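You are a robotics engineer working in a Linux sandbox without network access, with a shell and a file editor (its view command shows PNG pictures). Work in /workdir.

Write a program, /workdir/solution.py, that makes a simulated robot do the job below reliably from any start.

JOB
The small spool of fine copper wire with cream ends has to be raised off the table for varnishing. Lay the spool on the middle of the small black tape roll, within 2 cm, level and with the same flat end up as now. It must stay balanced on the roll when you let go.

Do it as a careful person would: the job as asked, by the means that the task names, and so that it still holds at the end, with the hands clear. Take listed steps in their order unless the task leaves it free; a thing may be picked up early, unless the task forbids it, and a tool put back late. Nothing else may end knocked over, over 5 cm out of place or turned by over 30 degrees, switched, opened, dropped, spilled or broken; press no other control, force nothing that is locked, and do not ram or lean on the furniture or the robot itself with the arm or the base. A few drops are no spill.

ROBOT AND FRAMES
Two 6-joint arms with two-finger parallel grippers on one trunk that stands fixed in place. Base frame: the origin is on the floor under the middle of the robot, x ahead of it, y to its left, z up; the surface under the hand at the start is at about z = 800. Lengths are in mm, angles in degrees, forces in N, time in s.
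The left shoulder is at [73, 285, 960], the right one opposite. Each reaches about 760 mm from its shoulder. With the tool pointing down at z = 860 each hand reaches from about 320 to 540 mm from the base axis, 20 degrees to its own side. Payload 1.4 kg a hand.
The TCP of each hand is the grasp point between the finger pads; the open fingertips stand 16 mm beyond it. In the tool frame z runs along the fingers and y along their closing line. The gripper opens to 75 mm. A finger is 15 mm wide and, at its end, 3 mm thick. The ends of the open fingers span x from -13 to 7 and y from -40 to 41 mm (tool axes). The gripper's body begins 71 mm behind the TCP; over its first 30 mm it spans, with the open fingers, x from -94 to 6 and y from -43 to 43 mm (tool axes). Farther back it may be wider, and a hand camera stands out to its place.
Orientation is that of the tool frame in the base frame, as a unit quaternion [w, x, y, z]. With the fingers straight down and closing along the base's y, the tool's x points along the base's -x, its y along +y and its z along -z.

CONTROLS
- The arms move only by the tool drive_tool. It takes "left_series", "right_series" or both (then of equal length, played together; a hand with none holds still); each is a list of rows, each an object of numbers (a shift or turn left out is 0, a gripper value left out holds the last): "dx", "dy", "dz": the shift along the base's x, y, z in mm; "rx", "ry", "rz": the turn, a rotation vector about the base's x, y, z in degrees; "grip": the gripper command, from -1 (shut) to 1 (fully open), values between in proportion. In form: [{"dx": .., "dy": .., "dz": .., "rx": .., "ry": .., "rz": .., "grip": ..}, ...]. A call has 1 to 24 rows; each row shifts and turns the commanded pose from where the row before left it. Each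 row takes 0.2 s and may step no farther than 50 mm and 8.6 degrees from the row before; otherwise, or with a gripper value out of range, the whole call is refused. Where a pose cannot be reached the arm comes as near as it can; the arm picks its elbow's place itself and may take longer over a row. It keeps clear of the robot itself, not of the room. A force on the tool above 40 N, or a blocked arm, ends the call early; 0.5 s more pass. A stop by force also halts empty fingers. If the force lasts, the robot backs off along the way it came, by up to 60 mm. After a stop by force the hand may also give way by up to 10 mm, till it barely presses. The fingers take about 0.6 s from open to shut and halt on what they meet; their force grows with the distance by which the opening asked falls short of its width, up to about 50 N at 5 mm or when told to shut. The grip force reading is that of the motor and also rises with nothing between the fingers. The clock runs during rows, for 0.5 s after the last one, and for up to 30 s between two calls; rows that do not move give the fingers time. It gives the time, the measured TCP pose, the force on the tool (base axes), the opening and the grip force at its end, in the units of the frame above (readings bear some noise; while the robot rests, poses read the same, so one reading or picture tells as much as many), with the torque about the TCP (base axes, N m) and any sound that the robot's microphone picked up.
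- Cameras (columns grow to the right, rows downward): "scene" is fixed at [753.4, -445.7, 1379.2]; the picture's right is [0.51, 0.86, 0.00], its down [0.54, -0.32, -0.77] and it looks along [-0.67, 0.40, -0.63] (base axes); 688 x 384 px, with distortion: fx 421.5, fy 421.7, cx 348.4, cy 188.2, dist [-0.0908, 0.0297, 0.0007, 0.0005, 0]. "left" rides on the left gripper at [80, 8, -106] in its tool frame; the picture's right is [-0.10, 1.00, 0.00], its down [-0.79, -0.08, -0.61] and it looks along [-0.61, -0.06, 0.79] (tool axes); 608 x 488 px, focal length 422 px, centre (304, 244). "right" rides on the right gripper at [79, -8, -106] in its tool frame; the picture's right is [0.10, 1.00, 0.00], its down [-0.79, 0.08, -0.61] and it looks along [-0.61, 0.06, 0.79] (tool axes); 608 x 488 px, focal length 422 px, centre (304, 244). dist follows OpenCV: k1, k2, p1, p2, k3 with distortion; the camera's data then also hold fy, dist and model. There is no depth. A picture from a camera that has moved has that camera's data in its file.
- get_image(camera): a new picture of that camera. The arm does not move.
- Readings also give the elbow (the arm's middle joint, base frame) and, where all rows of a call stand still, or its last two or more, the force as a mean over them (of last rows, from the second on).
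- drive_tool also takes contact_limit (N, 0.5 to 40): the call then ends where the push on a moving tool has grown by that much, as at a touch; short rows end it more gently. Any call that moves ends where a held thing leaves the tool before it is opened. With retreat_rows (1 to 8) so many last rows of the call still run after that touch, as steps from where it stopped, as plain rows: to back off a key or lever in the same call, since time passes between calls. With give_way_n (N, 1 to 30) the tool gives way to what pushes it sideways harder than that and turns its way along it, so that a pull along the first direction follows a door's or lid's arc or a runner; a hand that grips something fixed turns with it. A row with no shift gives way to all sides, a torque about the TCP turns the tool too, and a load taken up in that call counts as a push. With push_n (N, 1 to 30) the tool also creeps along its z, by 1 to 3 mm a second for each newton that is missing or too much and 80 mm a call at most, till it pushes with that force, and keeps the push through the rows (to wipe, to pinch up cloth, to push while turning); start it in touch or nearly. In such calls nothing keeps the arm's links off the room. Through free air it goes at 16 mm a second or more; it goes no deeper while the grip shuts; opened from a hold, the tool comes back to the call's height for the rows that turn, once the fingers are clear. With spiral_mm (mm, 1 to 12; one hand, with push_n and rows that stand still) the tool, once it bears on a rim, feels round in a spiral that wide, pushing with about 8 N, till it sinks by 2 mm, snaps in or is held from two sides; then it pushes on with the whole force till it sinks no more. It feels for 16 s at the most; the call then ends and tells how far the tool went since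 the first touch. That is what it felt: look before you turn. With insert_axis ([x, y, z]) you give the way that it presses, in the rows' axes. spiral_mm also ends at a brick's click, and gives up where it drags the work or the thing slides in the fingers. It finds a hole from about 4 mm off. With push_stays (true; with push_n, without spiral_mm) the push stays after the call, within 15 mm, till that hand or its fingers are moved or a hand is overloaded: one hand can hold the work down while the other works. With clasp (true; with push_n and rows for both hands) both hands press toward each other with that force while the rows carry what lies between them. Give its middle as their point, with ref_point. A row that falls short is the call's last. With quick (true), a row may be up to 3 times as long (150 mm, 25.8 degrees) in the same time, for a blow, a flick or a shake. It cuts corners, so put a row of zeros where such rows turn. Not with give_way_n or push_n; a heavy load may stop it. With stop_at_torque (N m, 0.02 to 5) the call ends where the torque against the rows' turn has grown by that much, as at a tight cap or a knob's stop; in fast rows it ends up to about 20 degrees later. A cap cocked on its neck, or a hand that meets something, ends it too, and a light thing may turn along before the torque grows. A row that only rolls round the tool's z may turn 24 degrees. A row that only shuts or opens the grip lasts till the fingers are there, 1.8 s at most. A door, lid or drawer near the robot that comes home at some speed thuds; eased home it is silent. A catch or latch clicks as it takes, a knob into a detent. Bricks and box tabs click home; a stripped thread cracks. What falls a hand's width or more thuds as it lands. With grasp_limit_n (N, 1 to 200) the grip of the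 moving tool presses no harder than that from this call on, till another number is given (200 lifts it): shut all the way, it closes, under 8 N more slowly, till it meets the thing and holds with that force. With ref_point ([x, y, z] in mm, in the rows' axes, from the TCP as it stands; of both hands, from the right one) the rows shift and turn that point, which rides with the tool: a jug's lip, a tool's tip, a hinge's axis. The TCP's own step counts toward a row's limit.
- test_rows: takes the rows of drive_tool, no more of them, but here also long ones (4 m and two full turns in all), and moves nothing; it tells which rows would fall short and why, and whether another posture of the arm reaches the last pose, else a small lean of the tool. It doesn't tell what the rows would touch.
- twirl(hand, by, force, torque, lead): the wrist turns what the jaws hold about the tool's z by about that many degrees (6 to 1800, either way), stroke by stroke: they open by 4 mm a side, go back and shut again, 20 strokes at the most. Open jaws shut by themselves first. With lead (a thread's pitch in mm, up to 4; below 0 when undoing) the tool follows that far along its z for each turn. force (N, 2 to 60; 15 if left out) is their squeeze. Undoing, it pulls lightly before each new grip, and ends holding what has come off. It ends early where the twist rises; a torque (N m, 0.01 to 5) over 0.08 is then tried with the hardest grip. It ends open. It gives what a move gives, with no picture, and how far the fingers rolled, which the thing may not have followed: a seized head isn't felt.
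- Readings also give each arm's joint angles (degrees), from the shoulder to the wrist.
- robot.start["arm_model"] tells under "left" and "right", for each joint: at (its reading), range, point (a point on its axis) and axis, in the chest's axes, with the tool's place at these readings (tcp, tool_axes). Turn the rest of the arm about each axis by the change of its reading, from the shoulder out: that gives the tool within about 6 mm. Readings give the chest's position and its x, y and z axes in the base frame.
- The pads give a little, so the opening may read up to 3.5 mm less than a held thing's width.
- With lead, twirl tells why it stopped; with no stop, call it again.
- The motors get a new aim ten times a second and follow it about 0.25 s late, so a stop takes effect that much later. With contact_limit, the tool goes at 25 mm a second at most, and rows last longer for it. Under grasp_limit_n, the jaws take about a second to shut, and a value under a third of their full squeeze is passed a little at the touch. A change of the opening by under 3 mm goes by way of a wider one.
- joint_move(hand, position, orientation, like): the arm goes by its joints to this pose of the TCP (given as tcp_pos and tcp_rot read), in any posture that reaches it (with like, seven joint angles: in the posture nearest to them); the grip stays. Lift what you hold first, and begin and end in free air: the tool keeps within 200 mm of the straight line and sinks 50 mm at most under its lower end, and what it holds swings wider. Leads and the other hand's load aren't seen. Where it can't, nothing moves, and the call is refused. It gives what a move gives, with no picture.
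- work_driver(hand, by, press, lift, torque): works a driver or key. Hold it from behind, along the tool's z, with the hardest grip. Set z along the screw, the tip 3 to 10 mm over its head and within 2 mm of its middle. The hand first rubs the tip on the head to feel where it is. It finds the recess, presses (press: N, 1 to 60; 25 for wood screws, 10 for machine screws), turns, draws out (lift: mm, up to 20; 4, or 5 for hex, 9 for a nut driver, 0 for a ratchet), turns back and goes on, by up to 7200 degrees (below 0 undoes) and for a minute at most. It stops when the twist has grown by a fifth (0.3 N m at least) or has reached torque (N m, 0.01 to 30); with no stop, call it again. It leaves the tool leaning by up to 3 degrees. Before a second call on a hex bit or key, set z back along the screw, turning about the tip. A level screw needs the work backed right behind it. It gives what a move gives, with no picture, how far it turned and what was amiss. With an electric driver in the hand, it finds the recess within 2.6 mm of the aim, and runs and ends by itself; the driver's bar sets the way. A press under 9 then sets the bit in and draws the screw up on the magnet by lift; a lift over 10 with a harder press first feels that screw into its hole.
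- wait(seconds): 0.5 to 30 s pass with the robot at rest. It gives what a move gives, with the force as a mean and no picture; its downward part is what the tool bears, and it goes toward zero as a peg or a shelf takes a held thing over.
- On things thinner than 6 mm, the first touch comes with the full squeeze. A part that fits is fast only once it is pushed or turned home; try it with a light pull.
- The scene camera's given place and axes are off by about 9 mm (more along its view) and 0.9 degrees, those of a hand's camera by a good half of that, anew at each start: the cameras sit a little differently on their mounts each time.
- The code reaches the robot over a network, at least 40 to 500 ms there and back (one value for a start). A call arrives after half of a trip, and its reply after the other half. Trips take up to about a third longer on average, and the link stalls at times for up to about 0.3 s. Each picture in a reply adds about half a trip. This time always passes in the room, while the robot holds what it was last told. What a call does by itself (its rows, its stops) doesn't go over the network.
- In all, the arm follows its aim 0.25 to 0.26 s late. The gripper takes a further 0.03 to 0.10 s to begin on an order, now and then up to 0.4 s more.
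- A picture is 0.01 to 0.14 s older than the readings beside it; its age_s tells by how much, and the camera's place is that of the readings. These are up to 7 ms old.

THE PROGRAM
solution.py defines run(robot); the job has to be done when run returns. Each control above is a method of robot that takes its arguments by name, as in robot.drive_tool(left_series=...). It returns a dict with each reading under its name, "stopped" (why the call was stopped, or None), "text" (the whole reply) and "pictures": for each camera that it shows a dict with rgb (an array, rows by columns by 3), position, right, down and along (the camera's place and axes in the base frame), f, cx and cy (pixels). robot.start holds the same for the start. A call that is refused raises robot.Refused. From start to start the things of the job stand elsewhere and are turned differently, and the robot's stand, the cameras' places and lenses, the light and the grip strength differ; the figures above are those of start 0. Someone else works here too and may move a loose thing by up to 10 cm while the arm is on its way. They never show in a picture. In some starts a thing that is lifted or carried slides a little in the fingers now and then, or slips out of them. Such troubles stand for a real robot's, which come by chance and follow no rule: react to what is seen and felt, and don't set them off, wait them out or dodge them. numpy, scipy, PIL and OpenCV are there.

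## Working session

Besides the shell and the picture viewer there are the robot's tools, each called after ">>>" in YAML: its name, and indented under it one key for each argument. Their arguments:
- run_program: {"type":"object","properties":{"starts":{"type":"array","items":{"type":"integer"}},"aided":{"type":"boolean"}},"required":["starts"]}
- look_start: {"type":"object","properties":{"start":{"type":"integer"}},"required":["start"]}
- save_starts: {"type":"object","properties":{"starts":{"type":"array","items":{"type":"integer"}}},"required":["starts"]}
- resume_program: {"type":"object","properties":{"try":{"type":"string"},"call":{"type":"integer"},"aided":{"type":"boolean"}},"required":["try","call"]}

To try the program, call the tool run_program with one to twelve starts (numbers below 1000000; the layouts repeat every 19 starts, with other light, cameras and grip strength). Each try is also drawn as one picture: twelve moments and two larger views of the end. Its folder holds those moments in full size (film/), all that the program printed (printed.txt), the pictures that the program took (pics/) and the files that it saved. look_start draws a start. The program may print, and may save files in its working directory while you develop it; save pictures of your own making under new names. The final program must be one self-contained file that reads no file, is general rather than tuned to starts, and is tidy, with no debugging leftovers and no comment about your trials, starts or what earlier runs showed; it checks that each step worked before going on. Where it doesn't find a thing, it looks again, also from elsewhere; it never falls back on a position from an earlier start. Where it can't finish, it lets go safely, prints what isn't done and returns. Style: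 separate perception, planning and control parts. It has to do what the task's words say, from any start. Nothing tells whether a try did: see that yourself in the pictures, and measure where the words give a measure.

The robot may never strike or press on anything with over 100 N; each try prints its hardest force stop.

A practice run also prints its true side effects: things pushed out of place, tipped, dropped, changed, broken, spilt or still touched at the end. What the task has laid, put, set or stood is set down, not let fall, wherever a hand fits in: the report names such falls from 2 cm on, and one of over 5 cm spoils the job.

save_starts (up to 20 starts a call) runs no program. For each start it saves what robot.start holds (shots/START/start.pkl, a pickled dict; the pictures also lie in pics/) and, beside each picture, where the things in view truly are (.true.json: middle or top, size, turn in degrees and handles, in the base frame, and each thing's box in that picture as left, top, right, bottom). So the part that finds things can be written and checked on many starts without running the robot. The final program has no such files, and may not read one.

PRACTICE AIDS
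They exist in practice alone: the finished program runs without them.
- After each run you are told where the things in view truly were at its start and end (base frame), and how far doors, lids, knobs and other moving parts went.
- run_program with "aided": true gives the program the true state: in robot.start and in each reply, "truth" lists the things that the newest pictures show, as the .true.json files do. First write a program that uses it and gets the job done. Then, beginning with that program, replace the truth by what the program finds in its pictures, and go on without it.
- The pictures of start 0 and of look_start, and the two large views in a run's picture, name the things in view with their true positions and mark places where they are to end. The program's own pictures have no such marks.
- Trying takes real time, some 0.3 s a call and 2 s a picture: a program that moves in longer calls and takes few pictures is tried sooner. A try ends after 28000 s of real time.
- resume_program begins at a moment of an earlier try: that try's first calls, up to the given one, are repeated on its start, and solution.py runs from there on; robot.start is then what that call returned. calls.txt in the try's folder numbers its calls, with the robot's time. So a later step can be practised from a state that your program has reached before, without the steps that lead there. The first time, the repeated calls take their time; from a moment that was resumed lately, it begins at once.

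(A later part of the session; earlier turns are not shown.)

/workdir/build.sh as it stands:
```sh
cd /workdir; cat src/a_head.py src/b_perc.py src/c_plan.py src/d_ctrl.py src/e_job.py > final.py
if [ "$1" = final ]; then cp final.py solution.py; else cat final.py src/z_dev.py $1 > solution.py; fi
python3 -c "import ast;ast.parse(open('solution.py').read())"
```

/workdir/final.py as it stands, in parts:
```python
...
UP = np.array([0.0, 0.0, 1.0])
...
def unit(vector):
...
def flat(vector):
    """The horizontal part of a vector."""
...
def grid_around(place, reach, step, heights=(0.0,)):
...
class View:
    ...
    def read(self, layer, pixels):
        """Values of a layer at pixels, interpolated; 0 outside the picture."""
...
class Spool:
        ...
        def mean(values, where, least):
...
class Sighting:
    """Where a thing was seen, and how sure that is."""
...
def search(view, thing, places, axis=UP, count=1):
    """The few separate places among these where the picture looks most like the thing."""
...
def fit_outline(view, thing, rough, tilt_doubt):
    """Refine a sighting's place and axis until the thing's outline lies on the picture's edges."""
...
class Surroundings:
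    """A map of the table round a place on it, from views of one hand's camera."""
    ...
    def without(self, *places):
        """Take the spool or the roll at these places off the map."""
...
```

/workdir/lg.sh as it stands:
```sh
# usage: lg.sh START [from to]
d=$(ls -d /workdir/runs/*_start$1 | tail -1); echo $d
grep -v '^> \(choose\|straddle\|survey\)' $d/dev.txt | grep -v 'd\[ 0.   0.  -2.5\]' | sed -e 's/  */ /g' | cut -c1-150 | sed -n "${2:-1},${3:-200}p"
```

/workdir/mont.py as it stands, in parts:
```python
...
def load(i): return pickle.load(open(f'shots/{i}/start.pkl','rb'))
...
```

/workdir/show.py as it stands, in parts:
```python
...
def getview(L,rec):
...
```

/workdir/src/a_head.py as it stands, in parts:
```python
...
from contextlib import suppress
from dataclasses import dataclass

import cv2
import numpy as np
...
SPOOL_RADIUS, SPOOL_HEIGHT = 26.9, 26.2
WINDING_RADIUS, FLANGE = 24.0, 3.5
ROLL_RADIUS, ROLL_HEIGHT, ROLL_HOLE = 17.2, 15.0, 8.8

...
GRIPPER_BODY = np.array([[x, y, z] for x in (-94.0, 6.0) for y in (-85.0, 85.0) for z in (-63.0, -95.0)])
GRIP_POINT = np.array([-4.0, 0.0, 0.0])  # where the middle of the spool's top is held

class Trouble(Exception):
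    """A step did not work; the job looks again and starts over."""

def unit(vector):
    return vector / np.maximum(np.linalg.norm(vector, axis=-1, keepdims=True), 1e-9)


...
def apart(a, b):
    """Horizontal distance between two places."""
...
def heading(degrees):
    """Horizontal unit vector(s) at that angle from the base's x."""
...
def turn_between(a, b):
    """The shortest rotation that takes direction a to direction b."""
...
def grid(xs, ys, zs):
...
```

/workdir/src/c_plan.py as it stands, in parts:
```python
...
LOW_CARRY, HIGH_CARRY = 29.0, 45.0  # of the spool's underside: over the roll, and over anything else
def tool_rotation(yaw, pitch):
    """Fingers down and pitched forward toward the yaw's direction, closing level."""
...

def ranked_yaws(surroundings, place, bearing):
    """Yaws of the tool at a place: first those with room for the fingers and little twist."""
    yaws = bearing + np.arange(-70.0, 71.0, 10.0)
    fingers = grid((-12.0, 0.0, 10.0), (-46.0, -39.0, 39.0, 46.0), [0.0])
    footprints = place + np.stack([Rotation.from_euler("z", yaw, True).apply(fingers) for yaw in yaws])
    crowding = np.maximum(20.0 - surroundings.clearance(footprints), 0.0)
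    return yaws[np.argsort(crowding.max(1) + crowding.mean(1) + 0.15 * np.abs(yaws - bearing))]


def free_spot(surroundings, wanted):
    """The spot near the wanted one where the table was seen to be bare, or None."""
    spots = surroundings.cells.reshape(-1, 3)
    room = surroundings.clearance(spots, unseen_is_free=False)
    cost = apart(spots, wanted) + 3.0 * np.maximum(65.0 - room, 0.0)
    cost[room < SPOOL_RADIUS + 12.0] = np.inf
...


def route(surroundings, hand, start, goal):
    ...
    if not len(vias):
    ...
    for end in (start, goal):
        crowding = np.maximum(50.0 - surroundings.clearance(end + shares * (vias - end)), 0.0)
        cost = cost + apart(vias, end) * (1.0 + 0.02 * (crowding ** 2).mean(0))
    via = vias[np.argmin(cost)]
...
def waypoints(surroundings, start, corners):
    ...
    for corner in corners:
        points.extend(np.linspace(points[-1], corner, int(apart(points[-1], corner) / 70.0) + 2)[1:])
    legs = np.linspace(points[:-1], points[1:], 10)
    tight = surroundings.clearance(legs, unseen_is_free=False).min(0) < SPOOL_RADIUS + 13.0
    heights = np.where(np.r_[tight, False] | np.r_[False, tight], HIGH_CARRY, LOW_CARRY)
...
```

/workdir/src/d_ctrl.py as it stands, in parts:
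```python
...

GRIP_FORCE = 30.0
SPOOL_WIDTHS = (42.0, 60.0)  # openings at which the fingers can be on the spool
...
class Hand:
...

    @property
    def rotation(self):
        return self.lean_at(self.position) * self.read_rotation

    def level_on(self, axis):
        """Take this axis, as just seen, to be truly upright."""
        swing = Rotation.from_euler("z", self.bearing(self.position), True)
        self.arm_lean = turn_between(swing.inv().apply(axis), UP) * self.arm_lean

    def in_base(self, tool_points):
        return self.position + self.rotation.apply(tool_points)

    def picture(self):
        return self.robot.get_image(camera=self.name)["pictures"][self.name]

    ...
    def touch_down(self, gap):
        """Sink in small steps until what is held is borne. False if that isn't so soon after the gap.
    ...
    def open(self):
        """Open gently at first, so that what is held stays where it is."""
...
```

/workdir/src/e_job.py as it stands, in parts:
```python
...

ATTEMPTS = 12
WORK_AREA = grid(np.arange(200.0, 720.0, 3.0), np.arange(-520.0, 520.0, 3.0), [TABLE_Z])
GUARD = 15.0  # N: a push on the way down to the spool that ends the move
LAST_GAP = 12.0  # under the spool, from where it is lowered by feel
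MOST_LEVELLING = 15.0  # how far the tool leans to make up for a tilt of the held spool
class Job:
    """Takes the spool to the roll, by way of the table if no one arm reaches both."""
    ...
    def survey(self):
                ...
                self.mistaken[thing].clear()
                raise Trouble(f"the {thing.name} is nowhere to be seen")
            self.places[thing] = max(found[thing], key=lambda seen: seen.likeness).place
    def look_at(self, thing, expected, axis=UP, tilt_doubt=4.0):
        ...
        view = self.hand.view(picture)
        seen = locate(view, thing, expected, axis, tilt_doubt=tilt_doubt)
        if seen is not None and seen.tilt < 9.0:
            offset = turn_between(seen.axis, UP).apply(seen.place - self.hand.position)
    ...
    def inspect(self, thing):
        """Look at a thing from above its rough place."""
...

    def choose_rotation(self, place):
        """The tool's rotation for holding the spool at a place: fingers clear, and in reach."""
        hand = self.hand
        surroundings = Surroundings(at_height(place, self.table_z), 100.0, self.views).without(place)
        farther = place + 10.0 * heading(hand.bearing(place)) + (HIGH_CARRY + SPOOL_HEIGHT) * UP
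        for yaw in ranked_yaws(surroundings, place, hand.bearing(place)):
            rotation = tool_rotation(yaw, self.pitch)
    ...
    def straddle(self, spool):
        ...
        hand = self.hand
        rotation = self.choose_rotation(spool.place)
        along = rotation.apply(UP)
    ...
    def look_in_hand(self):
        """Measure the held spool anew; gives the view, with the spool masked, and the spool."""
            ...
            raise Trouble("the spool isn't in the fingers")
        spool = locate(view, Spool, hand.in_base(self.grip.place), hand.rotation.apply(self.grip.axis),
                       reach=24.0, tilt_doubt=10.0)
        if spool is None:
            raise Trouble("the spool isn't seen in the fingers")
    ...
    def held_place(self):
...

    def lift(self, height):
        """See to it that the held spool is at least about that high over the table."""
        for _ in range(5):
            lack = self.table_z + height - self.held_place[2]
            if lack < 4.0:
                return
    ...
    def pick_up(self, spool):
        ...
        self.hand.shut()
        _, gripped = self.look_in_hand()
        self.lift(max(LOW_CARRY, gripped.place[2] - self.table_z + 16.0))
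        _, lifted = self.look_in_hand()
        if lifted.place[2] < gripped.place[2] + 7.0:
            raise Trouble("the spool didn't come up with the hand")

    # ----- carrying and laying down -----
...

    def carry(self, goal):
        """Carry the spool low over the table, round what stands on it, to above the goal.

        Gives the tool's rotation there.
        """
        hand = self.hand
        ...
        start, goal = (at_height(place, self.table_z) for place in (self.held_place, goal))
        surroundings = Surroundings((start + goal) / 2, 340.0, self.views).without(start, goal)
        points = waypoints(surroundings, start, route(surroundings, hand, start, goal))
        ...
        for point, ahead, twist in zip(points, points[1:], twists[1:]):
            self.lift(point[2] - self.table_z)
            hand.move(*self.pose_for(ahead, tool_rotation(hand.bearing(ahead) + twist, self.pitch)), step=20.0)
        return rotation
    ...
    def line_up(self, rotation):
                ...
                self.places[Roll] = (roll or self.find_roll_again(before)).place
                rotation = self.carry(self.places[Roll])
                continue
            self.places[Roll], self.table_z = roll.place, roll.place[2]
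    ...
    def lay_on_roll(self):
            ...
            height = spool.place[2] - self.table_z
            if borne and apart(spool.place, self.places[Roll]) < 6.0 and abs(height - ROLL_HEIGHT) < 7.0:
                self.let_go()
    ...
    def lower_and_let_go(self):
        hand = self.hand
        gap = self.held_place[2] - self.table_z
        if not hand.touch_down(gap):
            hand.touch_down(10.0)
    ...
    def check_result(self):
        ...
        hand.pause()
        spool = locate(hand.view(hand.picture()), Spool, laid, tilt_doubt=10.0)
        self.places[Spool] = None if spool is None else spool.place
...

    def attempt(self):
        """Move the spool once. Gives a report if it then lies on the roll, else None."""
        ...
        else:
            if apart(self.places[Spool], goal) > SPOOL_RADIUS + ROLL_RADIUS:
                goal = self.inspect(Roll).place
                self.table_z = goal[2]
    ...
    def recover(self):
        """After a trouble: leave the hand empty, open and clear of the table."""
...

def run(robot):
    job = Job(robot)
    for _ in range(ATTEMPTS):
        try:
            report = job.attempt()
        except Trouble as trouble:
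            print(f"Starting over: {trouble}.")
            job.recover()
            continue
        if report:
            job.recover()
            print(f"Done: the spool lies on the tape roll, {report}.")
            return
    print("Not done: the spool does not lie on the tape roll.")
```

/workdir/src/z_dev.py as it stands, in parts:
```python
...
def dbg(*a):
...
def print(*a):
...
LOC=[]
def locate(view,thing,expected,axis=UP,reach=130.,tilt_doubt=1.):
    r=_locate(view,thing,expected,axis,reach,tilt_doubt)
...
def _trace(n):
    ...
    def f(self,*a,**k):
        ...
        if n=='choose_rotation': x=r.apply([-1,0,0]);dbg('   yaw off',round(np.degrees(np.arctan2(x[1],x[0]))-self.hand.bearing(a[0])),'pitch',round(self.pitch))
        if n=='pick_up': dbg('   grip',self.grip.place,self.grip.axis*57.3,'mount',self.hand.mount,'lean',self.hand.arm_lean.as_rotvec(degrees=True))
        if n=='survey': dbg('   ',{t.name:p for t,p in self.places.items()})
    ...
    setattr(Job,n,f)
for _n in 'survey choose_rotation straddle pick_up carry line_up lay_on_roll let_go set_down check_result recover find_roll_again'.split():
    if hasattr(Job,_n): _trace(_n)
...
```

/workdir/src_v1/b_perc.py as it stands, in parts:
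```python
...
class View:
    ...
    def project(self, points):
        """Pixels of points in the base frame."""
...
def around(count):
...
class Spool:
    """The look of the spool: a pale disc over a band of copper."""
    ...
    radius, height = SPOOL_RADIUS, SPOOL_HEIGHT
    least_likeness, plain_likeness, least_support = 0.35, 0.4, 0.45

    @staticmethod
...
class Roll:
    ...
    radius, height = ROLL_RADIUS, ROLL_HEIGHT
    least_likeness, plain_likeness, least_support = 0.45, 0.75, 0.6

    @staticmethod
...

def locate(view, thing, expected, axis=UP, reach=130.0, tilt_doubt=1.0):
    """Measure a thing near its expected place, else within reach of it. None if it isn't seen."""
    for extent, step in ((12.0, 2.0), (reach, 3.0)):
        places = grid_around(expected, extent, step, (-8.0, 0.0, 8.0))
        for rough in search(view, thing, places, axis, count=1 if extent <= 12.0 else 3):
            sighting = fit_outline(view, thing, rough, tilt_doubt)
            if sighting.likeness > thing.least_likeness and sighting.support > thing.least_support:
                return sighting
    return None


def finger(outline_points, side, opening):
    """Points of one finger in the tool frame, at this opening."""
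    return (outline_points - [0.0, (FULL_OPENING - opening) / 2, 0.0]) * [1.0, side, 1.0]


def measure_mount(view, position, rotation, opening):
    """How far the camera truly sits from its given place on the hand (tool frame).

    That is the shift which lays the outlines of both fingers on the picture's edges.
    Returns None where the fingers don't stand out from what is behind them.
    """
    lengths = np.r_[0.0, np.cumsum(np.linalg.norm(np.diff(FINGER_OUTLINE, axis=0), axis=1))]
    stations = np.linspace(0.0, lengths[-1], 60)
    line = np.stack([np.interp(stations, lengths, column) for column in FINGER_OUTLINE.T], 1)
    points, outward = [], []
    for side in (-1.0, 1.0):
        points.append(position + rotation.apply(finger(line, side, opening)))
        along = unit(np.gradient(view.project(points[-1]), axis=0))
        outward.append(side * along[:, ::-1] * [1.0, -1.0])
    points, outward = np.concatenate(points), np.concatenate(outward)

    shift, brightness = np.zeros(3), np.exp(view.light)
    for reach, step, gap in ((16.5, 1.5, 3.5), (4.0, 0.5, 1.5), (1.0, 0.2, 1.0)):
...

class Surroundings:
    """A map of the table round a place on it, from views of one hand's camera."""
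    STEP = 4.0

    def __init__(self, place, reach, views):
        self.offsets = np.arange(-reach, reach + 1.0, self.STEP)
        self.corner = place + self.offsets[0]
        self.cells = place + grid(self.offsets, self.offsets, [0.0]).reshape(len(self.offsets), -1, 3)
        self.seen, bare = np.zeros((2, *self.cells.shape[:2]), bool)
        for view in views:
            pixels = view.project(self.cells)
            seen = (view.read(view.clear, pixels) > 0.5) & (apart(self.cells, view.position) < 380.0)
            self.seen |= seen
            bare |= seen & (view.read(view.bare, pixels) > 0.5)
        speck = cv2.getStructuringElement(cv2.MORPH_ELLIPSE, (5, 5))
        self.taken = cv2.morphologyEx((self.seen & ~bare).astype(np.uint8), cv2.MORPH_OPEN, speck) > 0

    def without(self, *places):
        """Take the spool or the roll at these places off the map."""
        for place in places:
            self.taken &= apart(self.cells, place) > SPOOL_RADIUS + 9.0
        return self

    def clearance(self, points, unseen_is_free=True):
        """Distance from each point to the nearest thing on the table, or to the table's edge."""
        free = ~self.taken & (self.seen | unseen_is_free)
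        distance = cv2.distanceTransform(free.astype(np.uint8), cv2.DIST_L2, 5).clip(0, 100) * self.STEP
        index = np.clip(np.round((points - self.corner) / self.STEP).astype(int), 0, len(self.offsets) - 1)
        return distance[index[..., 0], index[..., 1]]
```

```bash
cd /workdir; sh lg.sh 4 | grep -B4 'held thing\|stopped in row' | grep -v '^\*\*\*' | cut -c1-140; sh lg.sh 9 | grep -B4 'stopped in row' | cut -c1-140
```

```text
> carry
 yaw off 0 pitch 21
 way [[408, 87, 45], [389, 29, 45], [370, -29, 45], [352, -88, 45], [333, -146, 45], [314, -204, 45], [295, -262, 45]]
#20 t25.0 r d[ 0. 0. 17.2] -> [411.1, 90.1, 875.1] F[-2.3, -2.2, -2.4] w53.7 S[418, 83, 826] t32 R[291, -263, 807] 
#21 t26.1 r d[-22.5 -61. -3.9] -> [409, 85, 881.9] F[-9.2, -10.2, -2.7] w17.9 S[430, 77, 813] t0 R[291, -263, 807] stopped in row 3 (right h
--
> carry
 yaw off 0 pitch 21
 way [[425, 74, 45], [403, 18, 45], [382, -38, 45], [360, -94, 45], [338, -151, 29], [316, -207, 45], [294, -263, 45]]
#44 t56.1 r d[ 0. 0. 17.5] -> [425.9, 74.7, 869.4] F[-6.3, -6.6, -4.7] w52.6 S[428, 71, 856] t2 R[291, -263, 807] 
#45 t58.4 r d[-23. -56.7 0.4] -> [405.3, 21.8, 877] F[-2, -2.5, -0.1] w13.4 S[419, 59, 813] t0 R[291, -263, 807] stopped in row 5 (right han
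--
 yaw off 0 pitch 20
 way [[412, 62, 29], [389, -3, 45], [365, -68, 45], [342, -133, 45], [318, -198, 45], [295, -263, 45]]
#68 t88.3 r d[ 0. 0. 16.] -> [410.6, 60.5, 867.6] F[-6.4, -5.7, -3.7] w52.9 S[415, 57, 839] t1 R[291, -263, 807] 
#69 t90.2 r d[-23.8 -64.9 19.1] -> [385.4, -2.8, 893.1] F[4.8, 4.1, -0.8] w52.9 S[387, -5, 865] t0 R[291, -263, 807] 
#70 t92.0 r d[-22.2 -66.6 -6.4] -> [372.4, -49.6, 896.6] F[-0.1, 0.9, -0.1] w29.8 S[371, -47, 813] t0 R[291, -263, 807] stopped in row 6 (ri
--
> carry
 yaw off 0 pitch 20
 way [[364, -46, 29], [347, -100, 29], [330, -155, 29], [312, -209, 45], [295, -264, 45]]
#93 t119.1 r d[-17.6 -54.9 -0.4] -> [347.7, -98.1, 861.9] F[3.7, 2.2, -1.7] w52.9 S[347, -102, 849] t0 R[291, -263, 807] 
#94 t121.3 r d[-17.8 -56.8 -5.5] -> [333, -151.9, 861.4] F[-0.3, -1, 0.2] w17.1 S[352, -131, 813] t0 R[291, -263, 807] stopped in row 5 (rig
#14 t17.9 l d[ 7.1 -4.6 -23.9] -> [416.5, 119.9, 824.1] F[0, 1.1, 0.6] w75.1 S[418, 118, 813] t0 R[342, 84, 807] 
 #15 spool: [421.5 116.9 800.1] axis [-0.2 -0.1] like 0.79 sup 0.86
#16 t20.6 l d[0. 0. 0.] -> [416.1, 120.4, 821.7] F[-2.15, 1.1, 1.19] w53.0 S[418, 119, 813] t0 R[342, 84, 807] 
 #17 spool: [421.4 117.5 800.2] axis [0.2 0. ] like 0.74 sup 0.89
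#18 t23.2 l d[ 0. 0. 31.7] -> [415.5, 121.7, 846.5] F[-0.4, -0.1, 1.3] w17.2 S[411, 123, 813] t0 R[342, 84, 807] stopped in row 4 (left hand
*** Starting over: the left arm was stopped: stopped in row 4 (left hand): the held thing left the tool; the commanded pose is now the measu
```

```bash
cd /workdir; sh lg.sh 8 100 140 | sed -e 's/stopped in row/row/' | cut -c1-135 | tail -24; python3 show.py 010_start8 3,49,56,64,66,74
```

```text
#94 t120.3 l d[-53.4 45.3 0. ] -> [275.3, 125.5, 885.7] F[3.1, -2.1, -2.3] w52.6 S[268, 120, 860] t0 R[315, 76, 807] 
 #95 spool: [271.7 124.1 845.3] axis [ 0.2 -0.5] like 0.96 sup 0.86
 #95 tape roll: [319.2 79.7 798.4] axis [ 0.2 -0.1] like 0.67 sup 0.84
> carry
 yaw off 40 pitch 20
 way [[272, 124, 45], [335, 102, 45], [319, 80, 45]]
#98 t123.5 l d[ 63.8 -22.2 0.8] -> [335.3, 105.8, 886.8] F[-3.8, 2.6, -3.1] w52.6 S[327, 100, 862] t1 R[315, 76, 807] 
#99 t125.0 l d[-12.3 -25.7 -0.3] -> [324.1, 83.5, 886.9] F[-3.4, 3, -2.3] w52.6 S[316, 81, 861] t0 R[315, 76, 807] 
 #100 spool: [320.1 83.6 846.7] axis [ 0.1 -0. ] like 0.87 sup 0.81
 #100 tape roll: [317.1 79. 801.7] axis [ 0.1 -0.1] like 0.50 sup 0.66
#101 t127.0 l d[ -3.1 -4.6 -18. ] -> [324.7, 74.6, 872.1] F[1, 0.9, 1.2] w52.6 S[317, 72, 847] t1 R[315, 76, 807] 
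 #102 spool: [321.5 74.6 831.8] axis [-0.5 0.5] like 0.88 sup 0.84
 #102 tape roll: None
> find_roll_again
#103 t129.7 l d[ 0. 0. 14.9] -> [324.5, 75, 880.4] F[2.5, -0.1, -0.1] w32.7 S[132, 128, 75] t69 R[537, 66, 807] row 2 (left hand): the 
*** Starting over: the left arm was stopped: row 2 (left hand): the held thing left the tool; the commanded pose is now the measured on
> recover
#105 t133.8 l d[0. 0. 0.] -> [324.5, 75, 880.3] F[0.65, -0.11, 0] w74.9 S[68, 193, 73] t90 R[537, 66, 807] 
#106 t135.1 l d[ 0. 0. 49.7] -> [324.3, 76.4, 923.4] F[0.9, -0.7, -2.8] w74.9 S[68, 193, 73] t90 R[537, 66, 807] 
 {'spool': array([321.2, 75.4, 801.7]), 'tape roll': array([317.1, 79. , 801.7])}
#107 t137.7 l d[-52.4 41.3 6.6] -> [273.2, 116.5, 935.1] F[2.4, -1.9, 0.6] w74.9 S[68, 193, 73] t90 R[537, 66, 807] 
 #108 spool: None
#109 t140.1 l d[31.3 39.2 -5.1] -> [301.9, 156.1, 930.4] F[-2.8, -0.2, -0.3] w74.9 S[68, 193, 73] t90 R[537, 66, 807] 
 #110 spool: None
```

View /tmp/a.png

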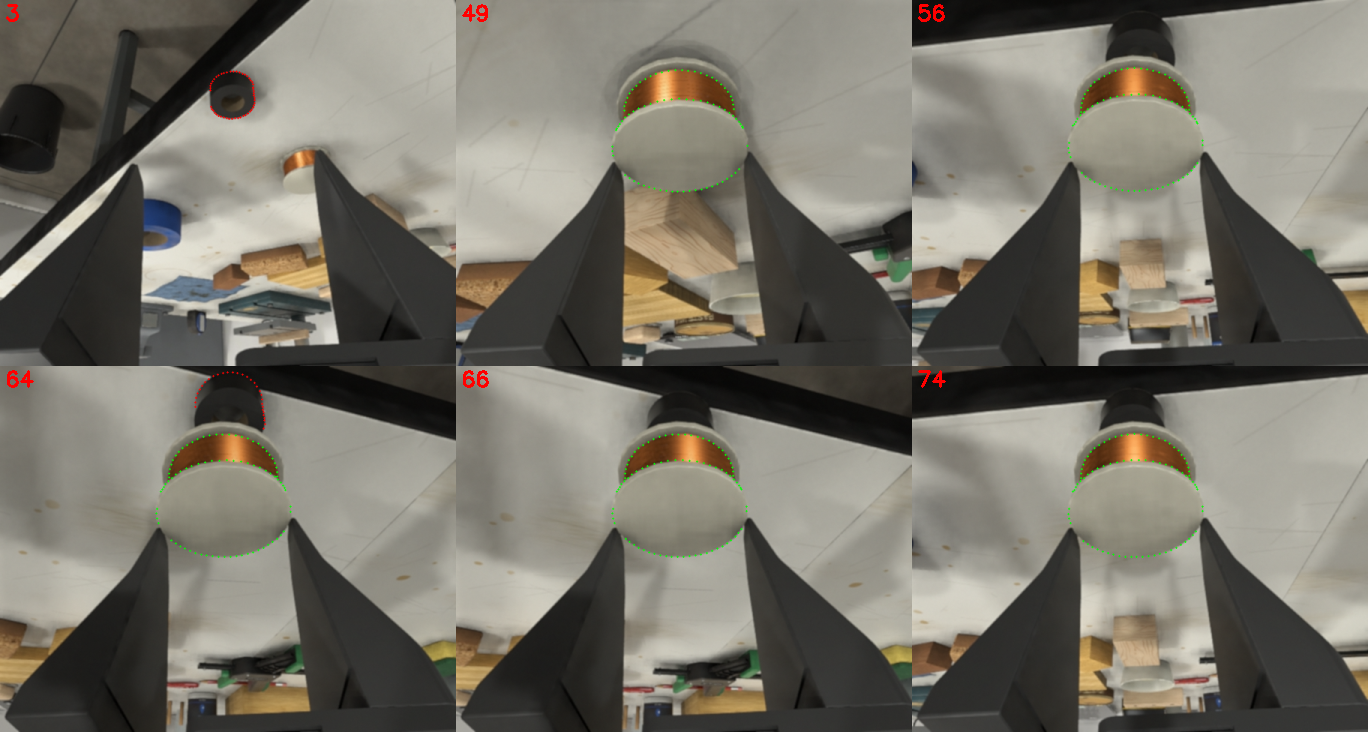

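```bash
cd /workdir; cat > grips.py <<'E'
import sys,pickle,numpy as np,glob
from scipy.spatial.transform import Rotation as R
np.set_printoptions(precision=1,suppress=True)
for d in sys.argv[1:]:
    L,LOC=pickle.load(open(f'runs/{d}/log.pkl','rb'));print(d)
    held=False
    for k,(n,a,x) in enumerate(L):
        if n!='drive_tool': continue
        h='left' if 'left_series' in a else 'right';rows=a[h+'_series']
        g=[r['grip'] for r in rows if 'grip' in r]
        if g: 
            held=g[-1]<0
            if held: t0=x['t'];prev=None;print('  shut',end='')
            else: print()
        if not held: continue
        S=[t for t in x.get('truth',[]) if 'coil' in t['name']]
        if not S: continue
        rel=np.array(S[0]['centre'])-x[h+'_tcp_pos']
        if prev is None or abs(rel[2]-prev)>2.5 or abs(x[h+'_gripper_width']-pw)>.5: print(f" | #{k} +{x['t']-t0:.1f}s dz{rel[2]:.0f} t{S[0]['tilt']} w{x[h+'_gripper_width']} f{x[h+'_grasp_force']}",end='')
        prev=rel[2];pw=x[h+'_gripper_width']
    print()
E
python3 grips.py $(ls runs | grep '^00[89]\|^010') | grep -v '^$'
```

```text
008_start1
  shut | #29 +0.0s dz-6 t0 w52.9 f31.4
008_start2
  shut | #26 +0.0s dz-11 t0 w52.9 f27.0
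  shut | #67 +0.0s dz-14 t0 w53.3 f26.8
  shut | #108 +0.0s dz-12 t0 w53.0 f26.6 | #110 +2.2s dz-34 t4 w53.7 f0.1
  shut | #128 +0.0s dz-11 t0 w53.0 f26.7
  shut | #170 +0.0s dz-12 t0 w53.1 f27.1 | #172 +3.0s dz-48 t0 w23.0 f0.0
  shut | #190 +0.0s dz-12 t0 w53.2 f27.1 | #192 +2.2s dz-28 t1 w52.9 f26.6
  shut | #230 +0.0s dz-12 t0 w52.9 f26.7 | #232 +2.8s dz-44 t0 w19.4 f0.1
008_start3
  shut | #15 +0.0s dz-14 t0 w53.2 f26.4
  shut | #58 +0.0s dz-16 t0 w53.3 f25.7
009_start11
  shut | #26 +0.0s dz-13 t0 w53.2 f28.5
  shut | #74 +0.0s dz-10 t0 w53.3 f29.0
009_start12
  shut | #28 +0.0s dz-8 t0 w52.8 f26.4
  shut | #62 +0.0s dz-10 t0 w53.2 f27.6
009_start17
  shut | #15 +0.0s dz-16 t0 w53.0 f26.5 | #24 +10.8s dz-21 t0 w52.7 f32.1
  shut | #49 +0.0s dz-17 t0 w53.5 f26.6 | #57 +9.3s dz-14 t0 w53.5 f27.1
009_start2
  shut | #16 +0.0s dz-12 t0 w53.0 f28.5 | #18 +2.2s dz-16 t1 w53.1 f27.2
009_start7
  shut | #16 +0.0s dz-8 t0 w52.6 f26.6 | #23 +7.5s dz-66 t0 w22.8 f0.0
  shut | #41 +0.0s dz-11 t0 w53.4 f26.3
010_start10
  shut | #18 +0.0s dz-4 t0 w53.2 f28.6
010_start4
  shut | #13 +0.0s dz-13 t0 w52.5 f26.7 | #20 +5.4s dz-49 t32 w53.7 f0.1 | #21 +6.5s dz-69 t0 w17.9 f0.0
  shut | #37 +0.0s dz-12 t0 w52.6 f26.8 | #45 +8.1s dz-64 t0 w13.4 f0.0
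  shut | #61 +0.0s dz-14 t0 w53.1 f29.9 | #63 +2.1s dz-28 t0 w53.7 f0.1 | #64 +3.4s dz-29 t0 w52.9 f27.7 | #70 +9.3s dz-84 t0 w29.8 f0.0
  shut | #86 +0.0s dz-13 t0 w53.2 f29.7 | #94 +7.8s dz-48 t0 w17.1 f0.1
  shut | #112 +0.0s dz-10 t0 w52.7 f27.0
010_start5
  shut | #14 +0.0s dz-9 t0 w53.1 f26.4 | #22 +7.4s dz-15 t2 w52.6 f25.5
010_start6
  shut | #16 +0.0s dz-17 t0 w53.1 f28.0
010_start8
  shut | #25 +0.0s dz-11 t0 w53.3 f27.3 | #28 +4.3s dz-41 t0 w23.0 f0.0
  shut | #44 +0.0s dz-10 t0 w53.0 f27.9 | #46 +2.2s dz-25 t0 w52.7 f26.9 | #103 +64.0s dz-805 t69 w32.7 f0.1
010_start9
  shut | #16 +0.0s dz-9 t0 w53.0 f29.5 | #18 +2.6s dz-34 t0 w17.2 f0.1
  shut | #36 +0.0s dz-12 t0 w53.4 f30.5
```

```bash
cd /workdir; cat > /tmp/c.py <<'E'
import sys,pickle
exec(open('/workdir/show.py').read().split("if __name__")[0])
L,LOC=pickle.load(open('runs/010_start8/log.pkl','rb'))
ims=[]
for k in (33,56,66,102):
    im=list(L[k][2]['pictures'].values())[0]['rgb']
    x0,y0=(230,0) if k!=33 else (230,40)
    im=(255*(im[y0:y0+150,x0:x0+150]/255.)**.6).astype(np.uint8)
    ims.append(cv2.resize(im,(400,400),interpolation=cv2.INTER_CUBIC))
row1=np.hstack(ims)
ims=[]
for d,ks,a,b in(('010_start8',(33,35,39,41,43),[518,108],[319,77]),('010_start5',None,[393,224],[405,20]),('010_start4',None,[417,87],[295,-263]),('010_start9',None,[420,118],[344,84])):
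    L,LOC=pickle.load(open(f'runs/{d}/log.pkl','rb'))
    recs=[r for r in LOC if r[0] in ks] if ks else LOC[:5]
    z=recs[0][-1][0][2];a=np.r_[a,z];b=np.r_[b,z]
    S=Surroundings((a+b)/2,240.,[getview(L,r)[0] for r in recs]).without(a,b)
    im=np.zeros((*S.seen.shape,3),np.uint8);im[S.seen]=200;im[S.taken]=(200,0,0)
    im=cv2.resize(im,(400,400),interpolation=cv2.INTER_NEAREST)
    for p in(a,b): cv2.circle(im,tuple(((p-S.corner)[1::-1]/484*400).astype(int).tolist()),22,(0,0,255),1)
    ims.append(im)
cv2.imwrite('/tmp/a.png',np.vstack([row1,np.hstack(ims)])[...,::-1])
E
python3 /tmp/c.py
```

```text
(no output)
```

View /tmp/a.png

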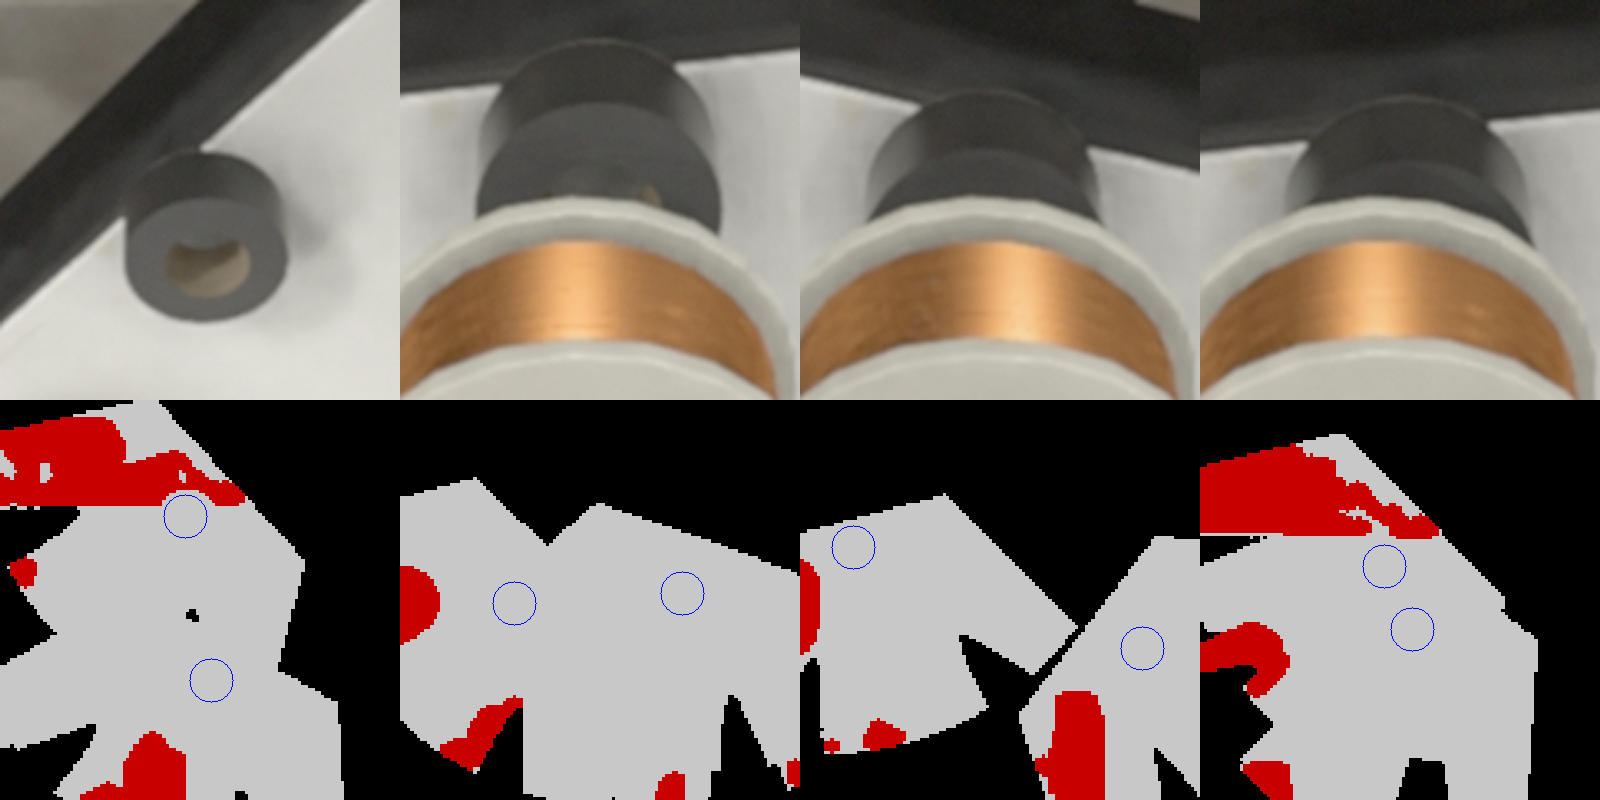

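```bash
cd /workdir; cat > /tmp/c.py <<'E'
import sys,pickle
exec(open('/workdir/show.py').read().split("if __name__")[0])
np.set_printoptions(precision=1,suppress=True)
L,LOC=pickle.load(open('runs/010_start8/log.pkl','rb'))
for r in LOC:
    if r[1]=='spool' or r[0]>104: continue
    v,_=getview(L,r)
    rough=search(v,Roll,grid_around(r[5],12,2,(-8,0,8)))[0]
    s=fit_outline(v,Roll,rough,r[8])
    last=[x for n,a,x in L[:r[0]] if 'left_tcp_pos' in x][-1];S=[t for t in last['truth'] if 'coil' in t['name']][0]
    sp=[q for q in LOC if q[0]==r[0] and q[1]=='spool']
    print(r[0],r[5],'rough',rough.place,round(float(rough.likeness),2),'fit',s.place,round(s.likeness,2),round(s.support,2),r[-1] is not None, 'err',sp and (s.place-sp[0][-1][0])-(np.array([315,76,800])-S['centre']+[0,0,13]))
E
python3 /tmp/c.py
```

```text
3 [311.  77. 800.] rough [321.  74. 792.] 0.79 fit [314.8  76.7 796.2] 0.75 0.84 True err []
14 [317.5  76.6 797.3] rough [323.5  73.6 789.3] 0.79 fit [315.9  78.7 796.6] 0.75 0.82 True err []
33 [318.5  76.1 798.2] rough [326.5  72.1 790.2] 0.81 fit [318.   77.5 797.9] 0.75 0.83 True err []
56 [319.3  76.9 798.6] rough [323.3  78.9 798.6] 0.64 fit [317.7  79.4 801.9] 0.4 0.72 False err [-2.5  0.5  3. ]
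59 [319.3  76.9 798.6] rough [329.3  72.9 790.6] 0.76 fit [324.   76.5 793.6] 0.52 0.85 True err [ 4.3 -2.4 -4.4]
64 [324.   76.5 793.6] rough [322.   82.5 785.6] 0.78 fit [317.7  80.  801.1] 0.54 0.67 True err [-1.4 -0.4  2.3]
66 [317.7  80.  801.1] rough [320.7  82.  801.1] 0.54 fit [317.5  79.9 802.2] 0.39 0.63 False err [-1.4  0.6  3.5]
70 [317.7  80.  801.1] rough [327.7  80.  793.1] 0.79 fit [319.7  80.1 798.3] 0.67 0.82 True err [ 0.1 -0.6  0.6]
74 [319.7  80.1 798.3] rough [323.7  81.1 798.3] 0.6 fit [318.1  80.4 801.9] 0.43 0.65 False err [-2.  -0.   3.1]
77 [319.7  80.1 798.3] rough [330.7  76.1 790.3] 0.8 fit [324.1  77.4 794. ] 0.64 0.83 True err [ 4.5 -2.3 -4.1]
84 [324.1  77.4 794. ] rough [312.1  80.4 802. ] 0.71 fit [317.4  79.7 802.8] 0.42 0.66 False err [-2.2  0.3  4.8]
87 [324.1  77.4 794. ] rough [326.1  79.4 794. ] 0.8 fit [320.8  78.7 797. ] 0.68 0.82 True err [ 1.5 -1.5 -1.1]
92 [320.8  78.7 797. ] rough [326.8  81.7 789. ] 0.6 fit [317.5  80.  802.3] 0.39 0.67 False err [-1.7  0.1  4.1]
95 [320.8  78.7 797. ] rough [329.8  76.7 789. ] 0.79 fit [319.2  79.7 798.4] 0.67 0.84 True err [ 0.4 -0.4  0.2]
100 [319.2  79.7 798.4] rough [327.2  77.7 790.4] 0.6 fit [317.1  79.  801.7] 0.5 0.66 True err [-2.   0.4  2.9]
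102 [317.1  79.  801.7] rough [320.1  80.  801.7] 0.52 fit [316.8  79.  802.3] 0.33 0.61 False err [-2.7  0.4  4.5]
```

```bash
cd /workdir; cat > /tmp/c.py <<'E'
import sys,pickle,glob
exec(open('/workdir/show.py').read().split("if __name__")[0])
np.set_printoptions(precision=1,suppress=True)
data=[]
for d in sorted(glob.glob('runs/00[89]*')+glob.glob('runs/010*')):
    L,LOC=pickle.load(open(d+'/log.pkl','rb'))
    rs=[r for r in LOC if r[1]!='spool' and r[-1] is not None and any(q[0]==r[0] and q[1]=='spool' for q in LOC)]
    if not rs: continue
    r=rs[-1];sp=[q for q in LOC if q[0]==r[0] and q[1]=='spool'][0]
    T=L[r[0]][2]['truth'];last=[x for n,a,x in L[:r[0]] if 'left_tcp_pos' in x][-1]['truth']
    g=lambda w:np.array([t for t in T+last+L[0][2]['truth'] if w in t['name']][0]['centre'])
    true=g('black')-[0,0,7.4]-(g('coil')-[0,0,13])
    v=getview(L,r)[0];f=unit(flat(v.axes[2]));data.append((d,v,r,sp[-1][0],true,np.array([f,np.cross(UP,f),UP])))
for ROLL_RADIUS in (17.2,17.5,17.7):
    E=np.array([B@(fit_outline(v,Roll,Sighting(r[-1][0],UP,1),1.).place-s-true) for d,v,r,s,true,B in data])
    print(ROLL_RADIUS,E.mean(0),E.std(0),abs(E).max(0))
E
python3 /tmp/c.py
```

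```text
17.2 [-1.8 -0.3  2.4] [0.5 0.5 0.8] [2.4 1.2 4.3]
17.5 [ 0.1 -0.3  0.4] [0.6 0.5 0.8] [1.5 1.1 1.8]
17.7 [ 1.3 -0.3 -1. ] [0.7 0.5 0.9] [2.9 1.1 2.9]
```

```bash
cd /workdir; python3 - <<'E'
def sub(p,*pairs):
    s=open(p).read()
    for a,b in pairs:
        assert s.count(a)==1,(p,a,s.count(a))
        s=s.replace(a,b)
    open(p,'w').write(s)
def between(p,a,b,new):
    s=open(p).read();i=s.index(a);j=s.index(b,i) if b else len(s)
    open(p,'w').write(s[:i]+new+s[j:])

sub('src/a_head.py',("17.2, 15.0","17.5, 15.0"),("[-4.0, 0.0, 0.0]","[-6.0, 0.0, -5.0]"),
('''def unit(''','''class Lost(Trouble):
    """A thing isn't seen from anywhere."""


def unit('''))

P='src/b_perc.py'
between(P,"def locate(","def finger(",'''def locate(view, thing, expected, axis=UP, reach=130.0, tilt_doubt=1.0):
    """Measure a thing near its expected place, else within reach of it. None if it isn't seen."""
    def sightings(extent, step, count):
        places = grid_around(expected, extent, step, (-8.0, 0.0, 8.0))
        for rough in search(view, thing, places, axis, count):
            sighting = fit_outline(view, thing, rough, tilt_doubt)
            if sighting.support > thing.least_support:
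                yield sighting

    near = list(sightings(12.0, 2.0, 1))
    for sighting in chain(near, sightings(reach, 3.0, 3)):
        if sighting.likeness > thing.least_likeness:
            return sighting
    return next((sighting for sighting in near if sighting.likeness > thing.faint_likeness), None)


def locate_spool(view, expected, axis=UP, reach=130.0, tilt_doubt=4.0):
    """Like locate, but where the outline fits badly the spool is also tried leaning every way."""
    seen = locate(view, Spool, expected, axis, reach, tilt_doubt)
    if seen is not None and seen.support > 0.75:
        return seen
    middle = expected + SPOOL_HEIGHT / 2 * axis if seen is None else seen.place + SPOOL_HEIGHT / 2 * seen.axis
    for lean in unit(UP + 0.45 * heading(around(8))):
        places = grid_around(middle - SPOOL_HEIGHT / 2 * lean, min(reach, 60.0), 3.0, (0.0, 8.0))
        for rough in search(view, Spool, places, lean):
            leaning = fit_outline(view, Spool, fit_outline(view, Spool, rough, 15.0), 15.0)
            to_beat = 0.6 if seen is None else seen.support + 0.05
            if leaning.likeness > Spool.least_likeness and leaning.support > to_beat:
                seen = leaning
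    return seen


''')
sub(P,("    least_likeness, plain_likeness, least_support = 0.35, 0.4, 0.45\n","    faint_likeness, least_likeness, plain_likeness = 0.3, 0.35, 0.4\n    least_support = 0.45\n"),
("    least_likeness, plain_likeness, least_support = 0.45, 0.75, 0.6\n","    faint_likeness, least_likeness, plain_likeness = 0.2, 0.45, 0.75\n    least_support = 0.45\n"))
between(P,"class Surroundings:",None,'''class Surroundings:
    """A map of the table round a place on it, from views of one hand's camera.

    Its layers: taken (by a thing, or beyond the table's edge), tall (taken, but not
    by the low black roll or the table's dark side), and unseen.
    """
    STEP = 4.0

    def __init__(self, place, reach, views, leave_out=()):
        offsets = np.arange(-reach, reach + 1.0, self.STEP)
        self.corner = place + offsets[0]
        self.cells = place + grid(offsets, offsets, [0.0]).reshape(len(offsets), -1, 3)
        seen, bare, dark = np.zeros((3, *self.cells.shape[:2]), bool)
        for view in views:
            pixels = view.project(self.cells)
            in_view = (view.read(view.clear, pixels) > 0.5) & (apart(self.cells, view.position) < 380.0)
            seen |= in_view
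            bare |= in_view & (view.read(view.bare, pixels) > 0.5)
            dark |= in_view & (view.read(view.black, pixels) > 0.5)
        for other in leave_out:
            bare |= apart(self.cells, other) < SPOOL_RADIUS + 9.0
        speck = cv2.getStructuringElement(cv2.MORPH_ELLIPSE, (5, 5))
        self.taken = cv2.morphologyEx(np.uint8(seen & ~bare), cv2.MORPH_OPEN, speck) > 0
        self.tall = cv2.morphologyEx(np.uint8(self.taken & ~dark), cv2.MORPH_OPEN, speck) > 0
        self.unseen = cv2.erode(np.uint8(~seen), speck) > 0

    def clearance(self, points, layer):
        """Distance from each point to the nearest cell of a layer."""
        distance = cv2.distanceTransform(np.uint8(~layer), cv2.DIST_L2, 5).clip(0, 100) * self.STEP
        index = np.clip(np.round((points - self.corner) / self.STEP).astype(int), 0, len(layer) - 1)
        return distance[index[..., 0], index[..., 1]]
''')
sub('src/a_head.py',("from dataclasses import dataclass\n","from dataclasses import dataclass\nfrom itertools import chain\n"))

P='src/c_plan.py'
between(P,"def ranked_yaws(","def free_spot(",'''def ranked_yaws(surroundings, place, axis, bearing):
    """Yaws of the tool at a spool, the best first.

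    What counts is room for the fingers, little twist, and closing level across a leaning spool.
    """
    yaws = bearing + np.arange(-70.0, 71.0, 10.0)
    fingers = grid((-12.0, 0.0, 10.0), (-46.0, -39.0, 39.0, 46.0), [0.0])
    footprints = place + np.stack([Rotation.from_euler("z", yaw, True).apply(fingers) for yaw in yaws])
    crowding = np.maximum(20.0 - surroundings.clearance(footprints, surroundings.taken), 0.0)
    slant = np.abs(heading(yaws + 90.0) @ axis)
    return yaws[np.argsort(crowding.max(1) + crowding.mean(1) + 0.15 * np.abs(yaws - bearing) + 80.0 * slant)]


''')
sub(P,("surroundings.clearance(spots, unseen_is_free=False)","surroundings.clearance(spots, surroundings.taken | surroundings.unseen)"),
("        crowding = np.maximum(50.0 - surroundings.clearance(end + shares * (vias - end)), 0.0)\n","        room = surroundings.clearance(end + shares * (vias - end), surroundings.taken)\n        crowding = np.maximum(50.0 - room, 0.0)\n"),
("int(apart(points[-1], corner) / 70.0) + 2)[1:])","max(round(apart(points[-1], corner) / 80.0), 1) + 1)[1:])"),
("surroundings.clearance(legs, unseen_is_free=False).min(0) < SPOOL_RADIUS + 13.0","surroundings.clearance(legs, surroundings.tall | surroundings.unseen).min(0) < SPOOL_RADIUS + 11.0"))

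sub('src/d_ctrl.py',("GRIP_FORCE = 30.0","GRIP_FORCE = 18.0"))

P='src/e_job.py'
sub(P,("ATTEMPTS = 12","ATTEMPTS, SEARCHES = 25, 2"),
('raise Trouble(f"the {thing.name} is nowhere to be seen")','raise Lost(f"the {thing.name} is nowhere to be seen")'),
('''        seen = locate(view, thing, expected, axis, tilt_doubt=tilt_doubt)
''','''        if thing is Spool:
            seen = locate_spool(view, expected, axis, tilt_doubt=tilt_doubt)
        else:
            seen = locate(view, thing, expected, tilt_doubt=tilt_doubt)
'''),
("def choose_rotation(self, place):","def choose_rotation(self, place, axis=UP):"),
("100.0, self.views).without(place)","100.0, self.views, [place])"),
("ranked_yaws(surroundings, place, hand","ranked_yaws(surroundings, place, axis, hand"),
("self.choose_rotation(spool.place)","self.choose_rotation(spool.place, spool.axis)"),
('''        spool = locate(view, Spool, hand.in_base(self.grip.place), hand.rotation.apply(self.grip.axis),
                       reach=24.0, tilt_doubt=10.0)
''','''        spool = locate_spool(view, self.held_place, hand.rotation.apply(self.grip.axis), 24.0, 10.0)
'''),
("340.0, self.views).without(start, goal)","340.0, self.views, [start, goal])"),
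('''            lack = self.table_z + height - self.held_place[2]
''','''            lack = height - self.held_height
'''),
('''    def lift(''','''    @property
    def held_height(self):
        """Of the held spool's lowest point over the table."""
        dip = SPOOL_RADIUS * np.linalg.norm(flat(self.hand.rotation.apply(self.grip.axis)))
        return self.held_place[2] - dip - self.table_z

    def check_grip(self):
        """The spool may go on toward the roll only while it sits well between the pads."""
        top = self.grip.place + SPOOL_HEIGHT * self.grip.axis
        tilt = turn_between(tool_rotation(0.0, self.pitch).apply(self.grip.axis), UP).magnitude()
        if top[0] > FIRM_GRIP[0] or top[2] > FIRM_GRIP[1] or np.degrees(tilt) > MOST_LEVELLING - 3.0:
            raise Trouble("the spool doesn't sit well in the fingers")

    def lift('''),
("self.lift(max(LOW_CARRY, gripped.place[2] - self.table_z + 16.0))\n        _, lifted = self.look_in_hand()\n        if lifted.place[2] < gripped.place[2] + 7.0:\n            raise Trouble(\"the spool didn't come up with the hand\")\n",
 "self.lift(max(LOW_CARRY, self.held_height + 16.0))\n"),
("_, gripped = self.look_in_hand()","self.look_in_hand()"),
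("    def carry(self, goal):","    def carry(self, goal, firmly=False):"),
("        Gives the tool's rotation there.\n","        Gives the tool's rotation there. Firmly: only as long as the grip is good.\n"),
('''            self.lift(point[2] - self.table_z)
''','''            self.look_in_hand()
            if firmly:
                self.check_grip()
            self.lift(point[2] - self.table_z)
'''),
('''        rotation = self.carry(self.places[Roll])
        for _ in range(3):''','''        rotation = self.carry(self.places[Roll], firmly=True)
        for _ in range(3):'''),
("abs(height - ROLL_HEIGHT) < 7.0","abs(height - ROLL_HEIGHT) < 7.5"),
("        gap = self.held_place[2] - self.table_z\n        if not hand.touch_down(gap):","        if not hand.touch_down(self.held_height):"),
("spool = locate(hand.view(hand.picture()), Spool, laid, tilt_doubt=10.0)","spool = locate_spool(hand.view(hand.picture()), laid, tilt_doubt=10.0)"),
('''            if apart(self.places[Spool], goal) > SPOOL_RADIUS + ROLL_RADIUS:
''','''            if not self.spool_rests_on_roll():
'''),
('''    def attempt(self):''','''    def spool_rests_on_roll(self):
        """Whether the spool has come to lie on the roll or to lean on it, and hides it."""
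        if apart(self.places[Spool], self.places[Roll]) > 2 * SPOOL_RADIUS + ROLL_RADIUS:
            return False
        spool = self.inspect(Spool)
        return (apart(spool.place, self.places[Roll]) < SPOOL_RADIUS + ROLL_RADIUS
                and (spool.tilt > 9.0 or spool.place[2] > self.table_z + ROLL_HEIGHT / 2))

    def attempt(self):'''),
("LAST_GAP =","FIRM_GRIP = (2.0, 7.0)  # the most that the middle of the spool's top may lie along the tool's x and z\nLAST_GAP ="),
)
between(P,"def run(",None,'''def run(robot):
    job = Job(robot)
    searches = 0
    for _ in range(ATTEMPTS):
        report = None
        try:
            report = job.attempt()
        except Trouble as trouble:
            print(f"Trouble: {trouble}.")
            searches += isinstance(trouble, Lost)
        job.recover()
        if report:
            print(f"Done: the spool lies on the tape roll, {report}.")
            return
        if searches == SEARCHES:
            break
    print("Not done: the spool does not lie on the tape roll.")
''')
sub('src/z_dev.py',("        if n=='pick_up':","        if n=='check_grip': dbg('   top',self.grip.place+26*self.grip.axis)\n        if n=='pick_up':"),("'survey choose","'check_grip survey choose"))
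E
sed -i "s/\\\\|survey/\\\\|survey\\\\|check_grip/" lg.sh; cat lg.sh; sh build.sh; python3 refit.py 010_start8 56,66,102
```

```text
# usage: lg.sh START [from to]
d=$(ls -d /workdir/runs/*_start$1 | tail -1); echo $d
grep -v '^> \(choose\|straddle\|survey\|check_grip\)' $d/dev.txt | grep -v 'd\[ 0.   0.  -2.5\]' | sed -e 's/  */ /g' | cut -c1-150 | sed -n "${2:-1},${3:-200}p"
56 spool [321.2  75.9 844.8] -> [321.2  75.9 844.8] [-2.7  0.3] like 0.87 sup 0.84
56 tape roll None -> [319.2  79.3 800. ] [ 0.  -0.2] like 0.40 sup 0.70
66 spool [318.8  79.3 840.7] -> [318.8  79.3 840.7] [ 0.3 -0.2] like 0.96 sup 0.86
66 tape roll None -> [319.2  80.4 799.2] [ 0.1 -0. ] like 0.39 sup 0.63
102 spool [321.5  74.6 831.8] -> [321.5  74.6 831.8] [-0.5  0.5] like 0.88 sup 0.84
102 tape roll None -> [318.6  78.9 799.5] [0.1 0. ] like 0.33 sup 0.61
```

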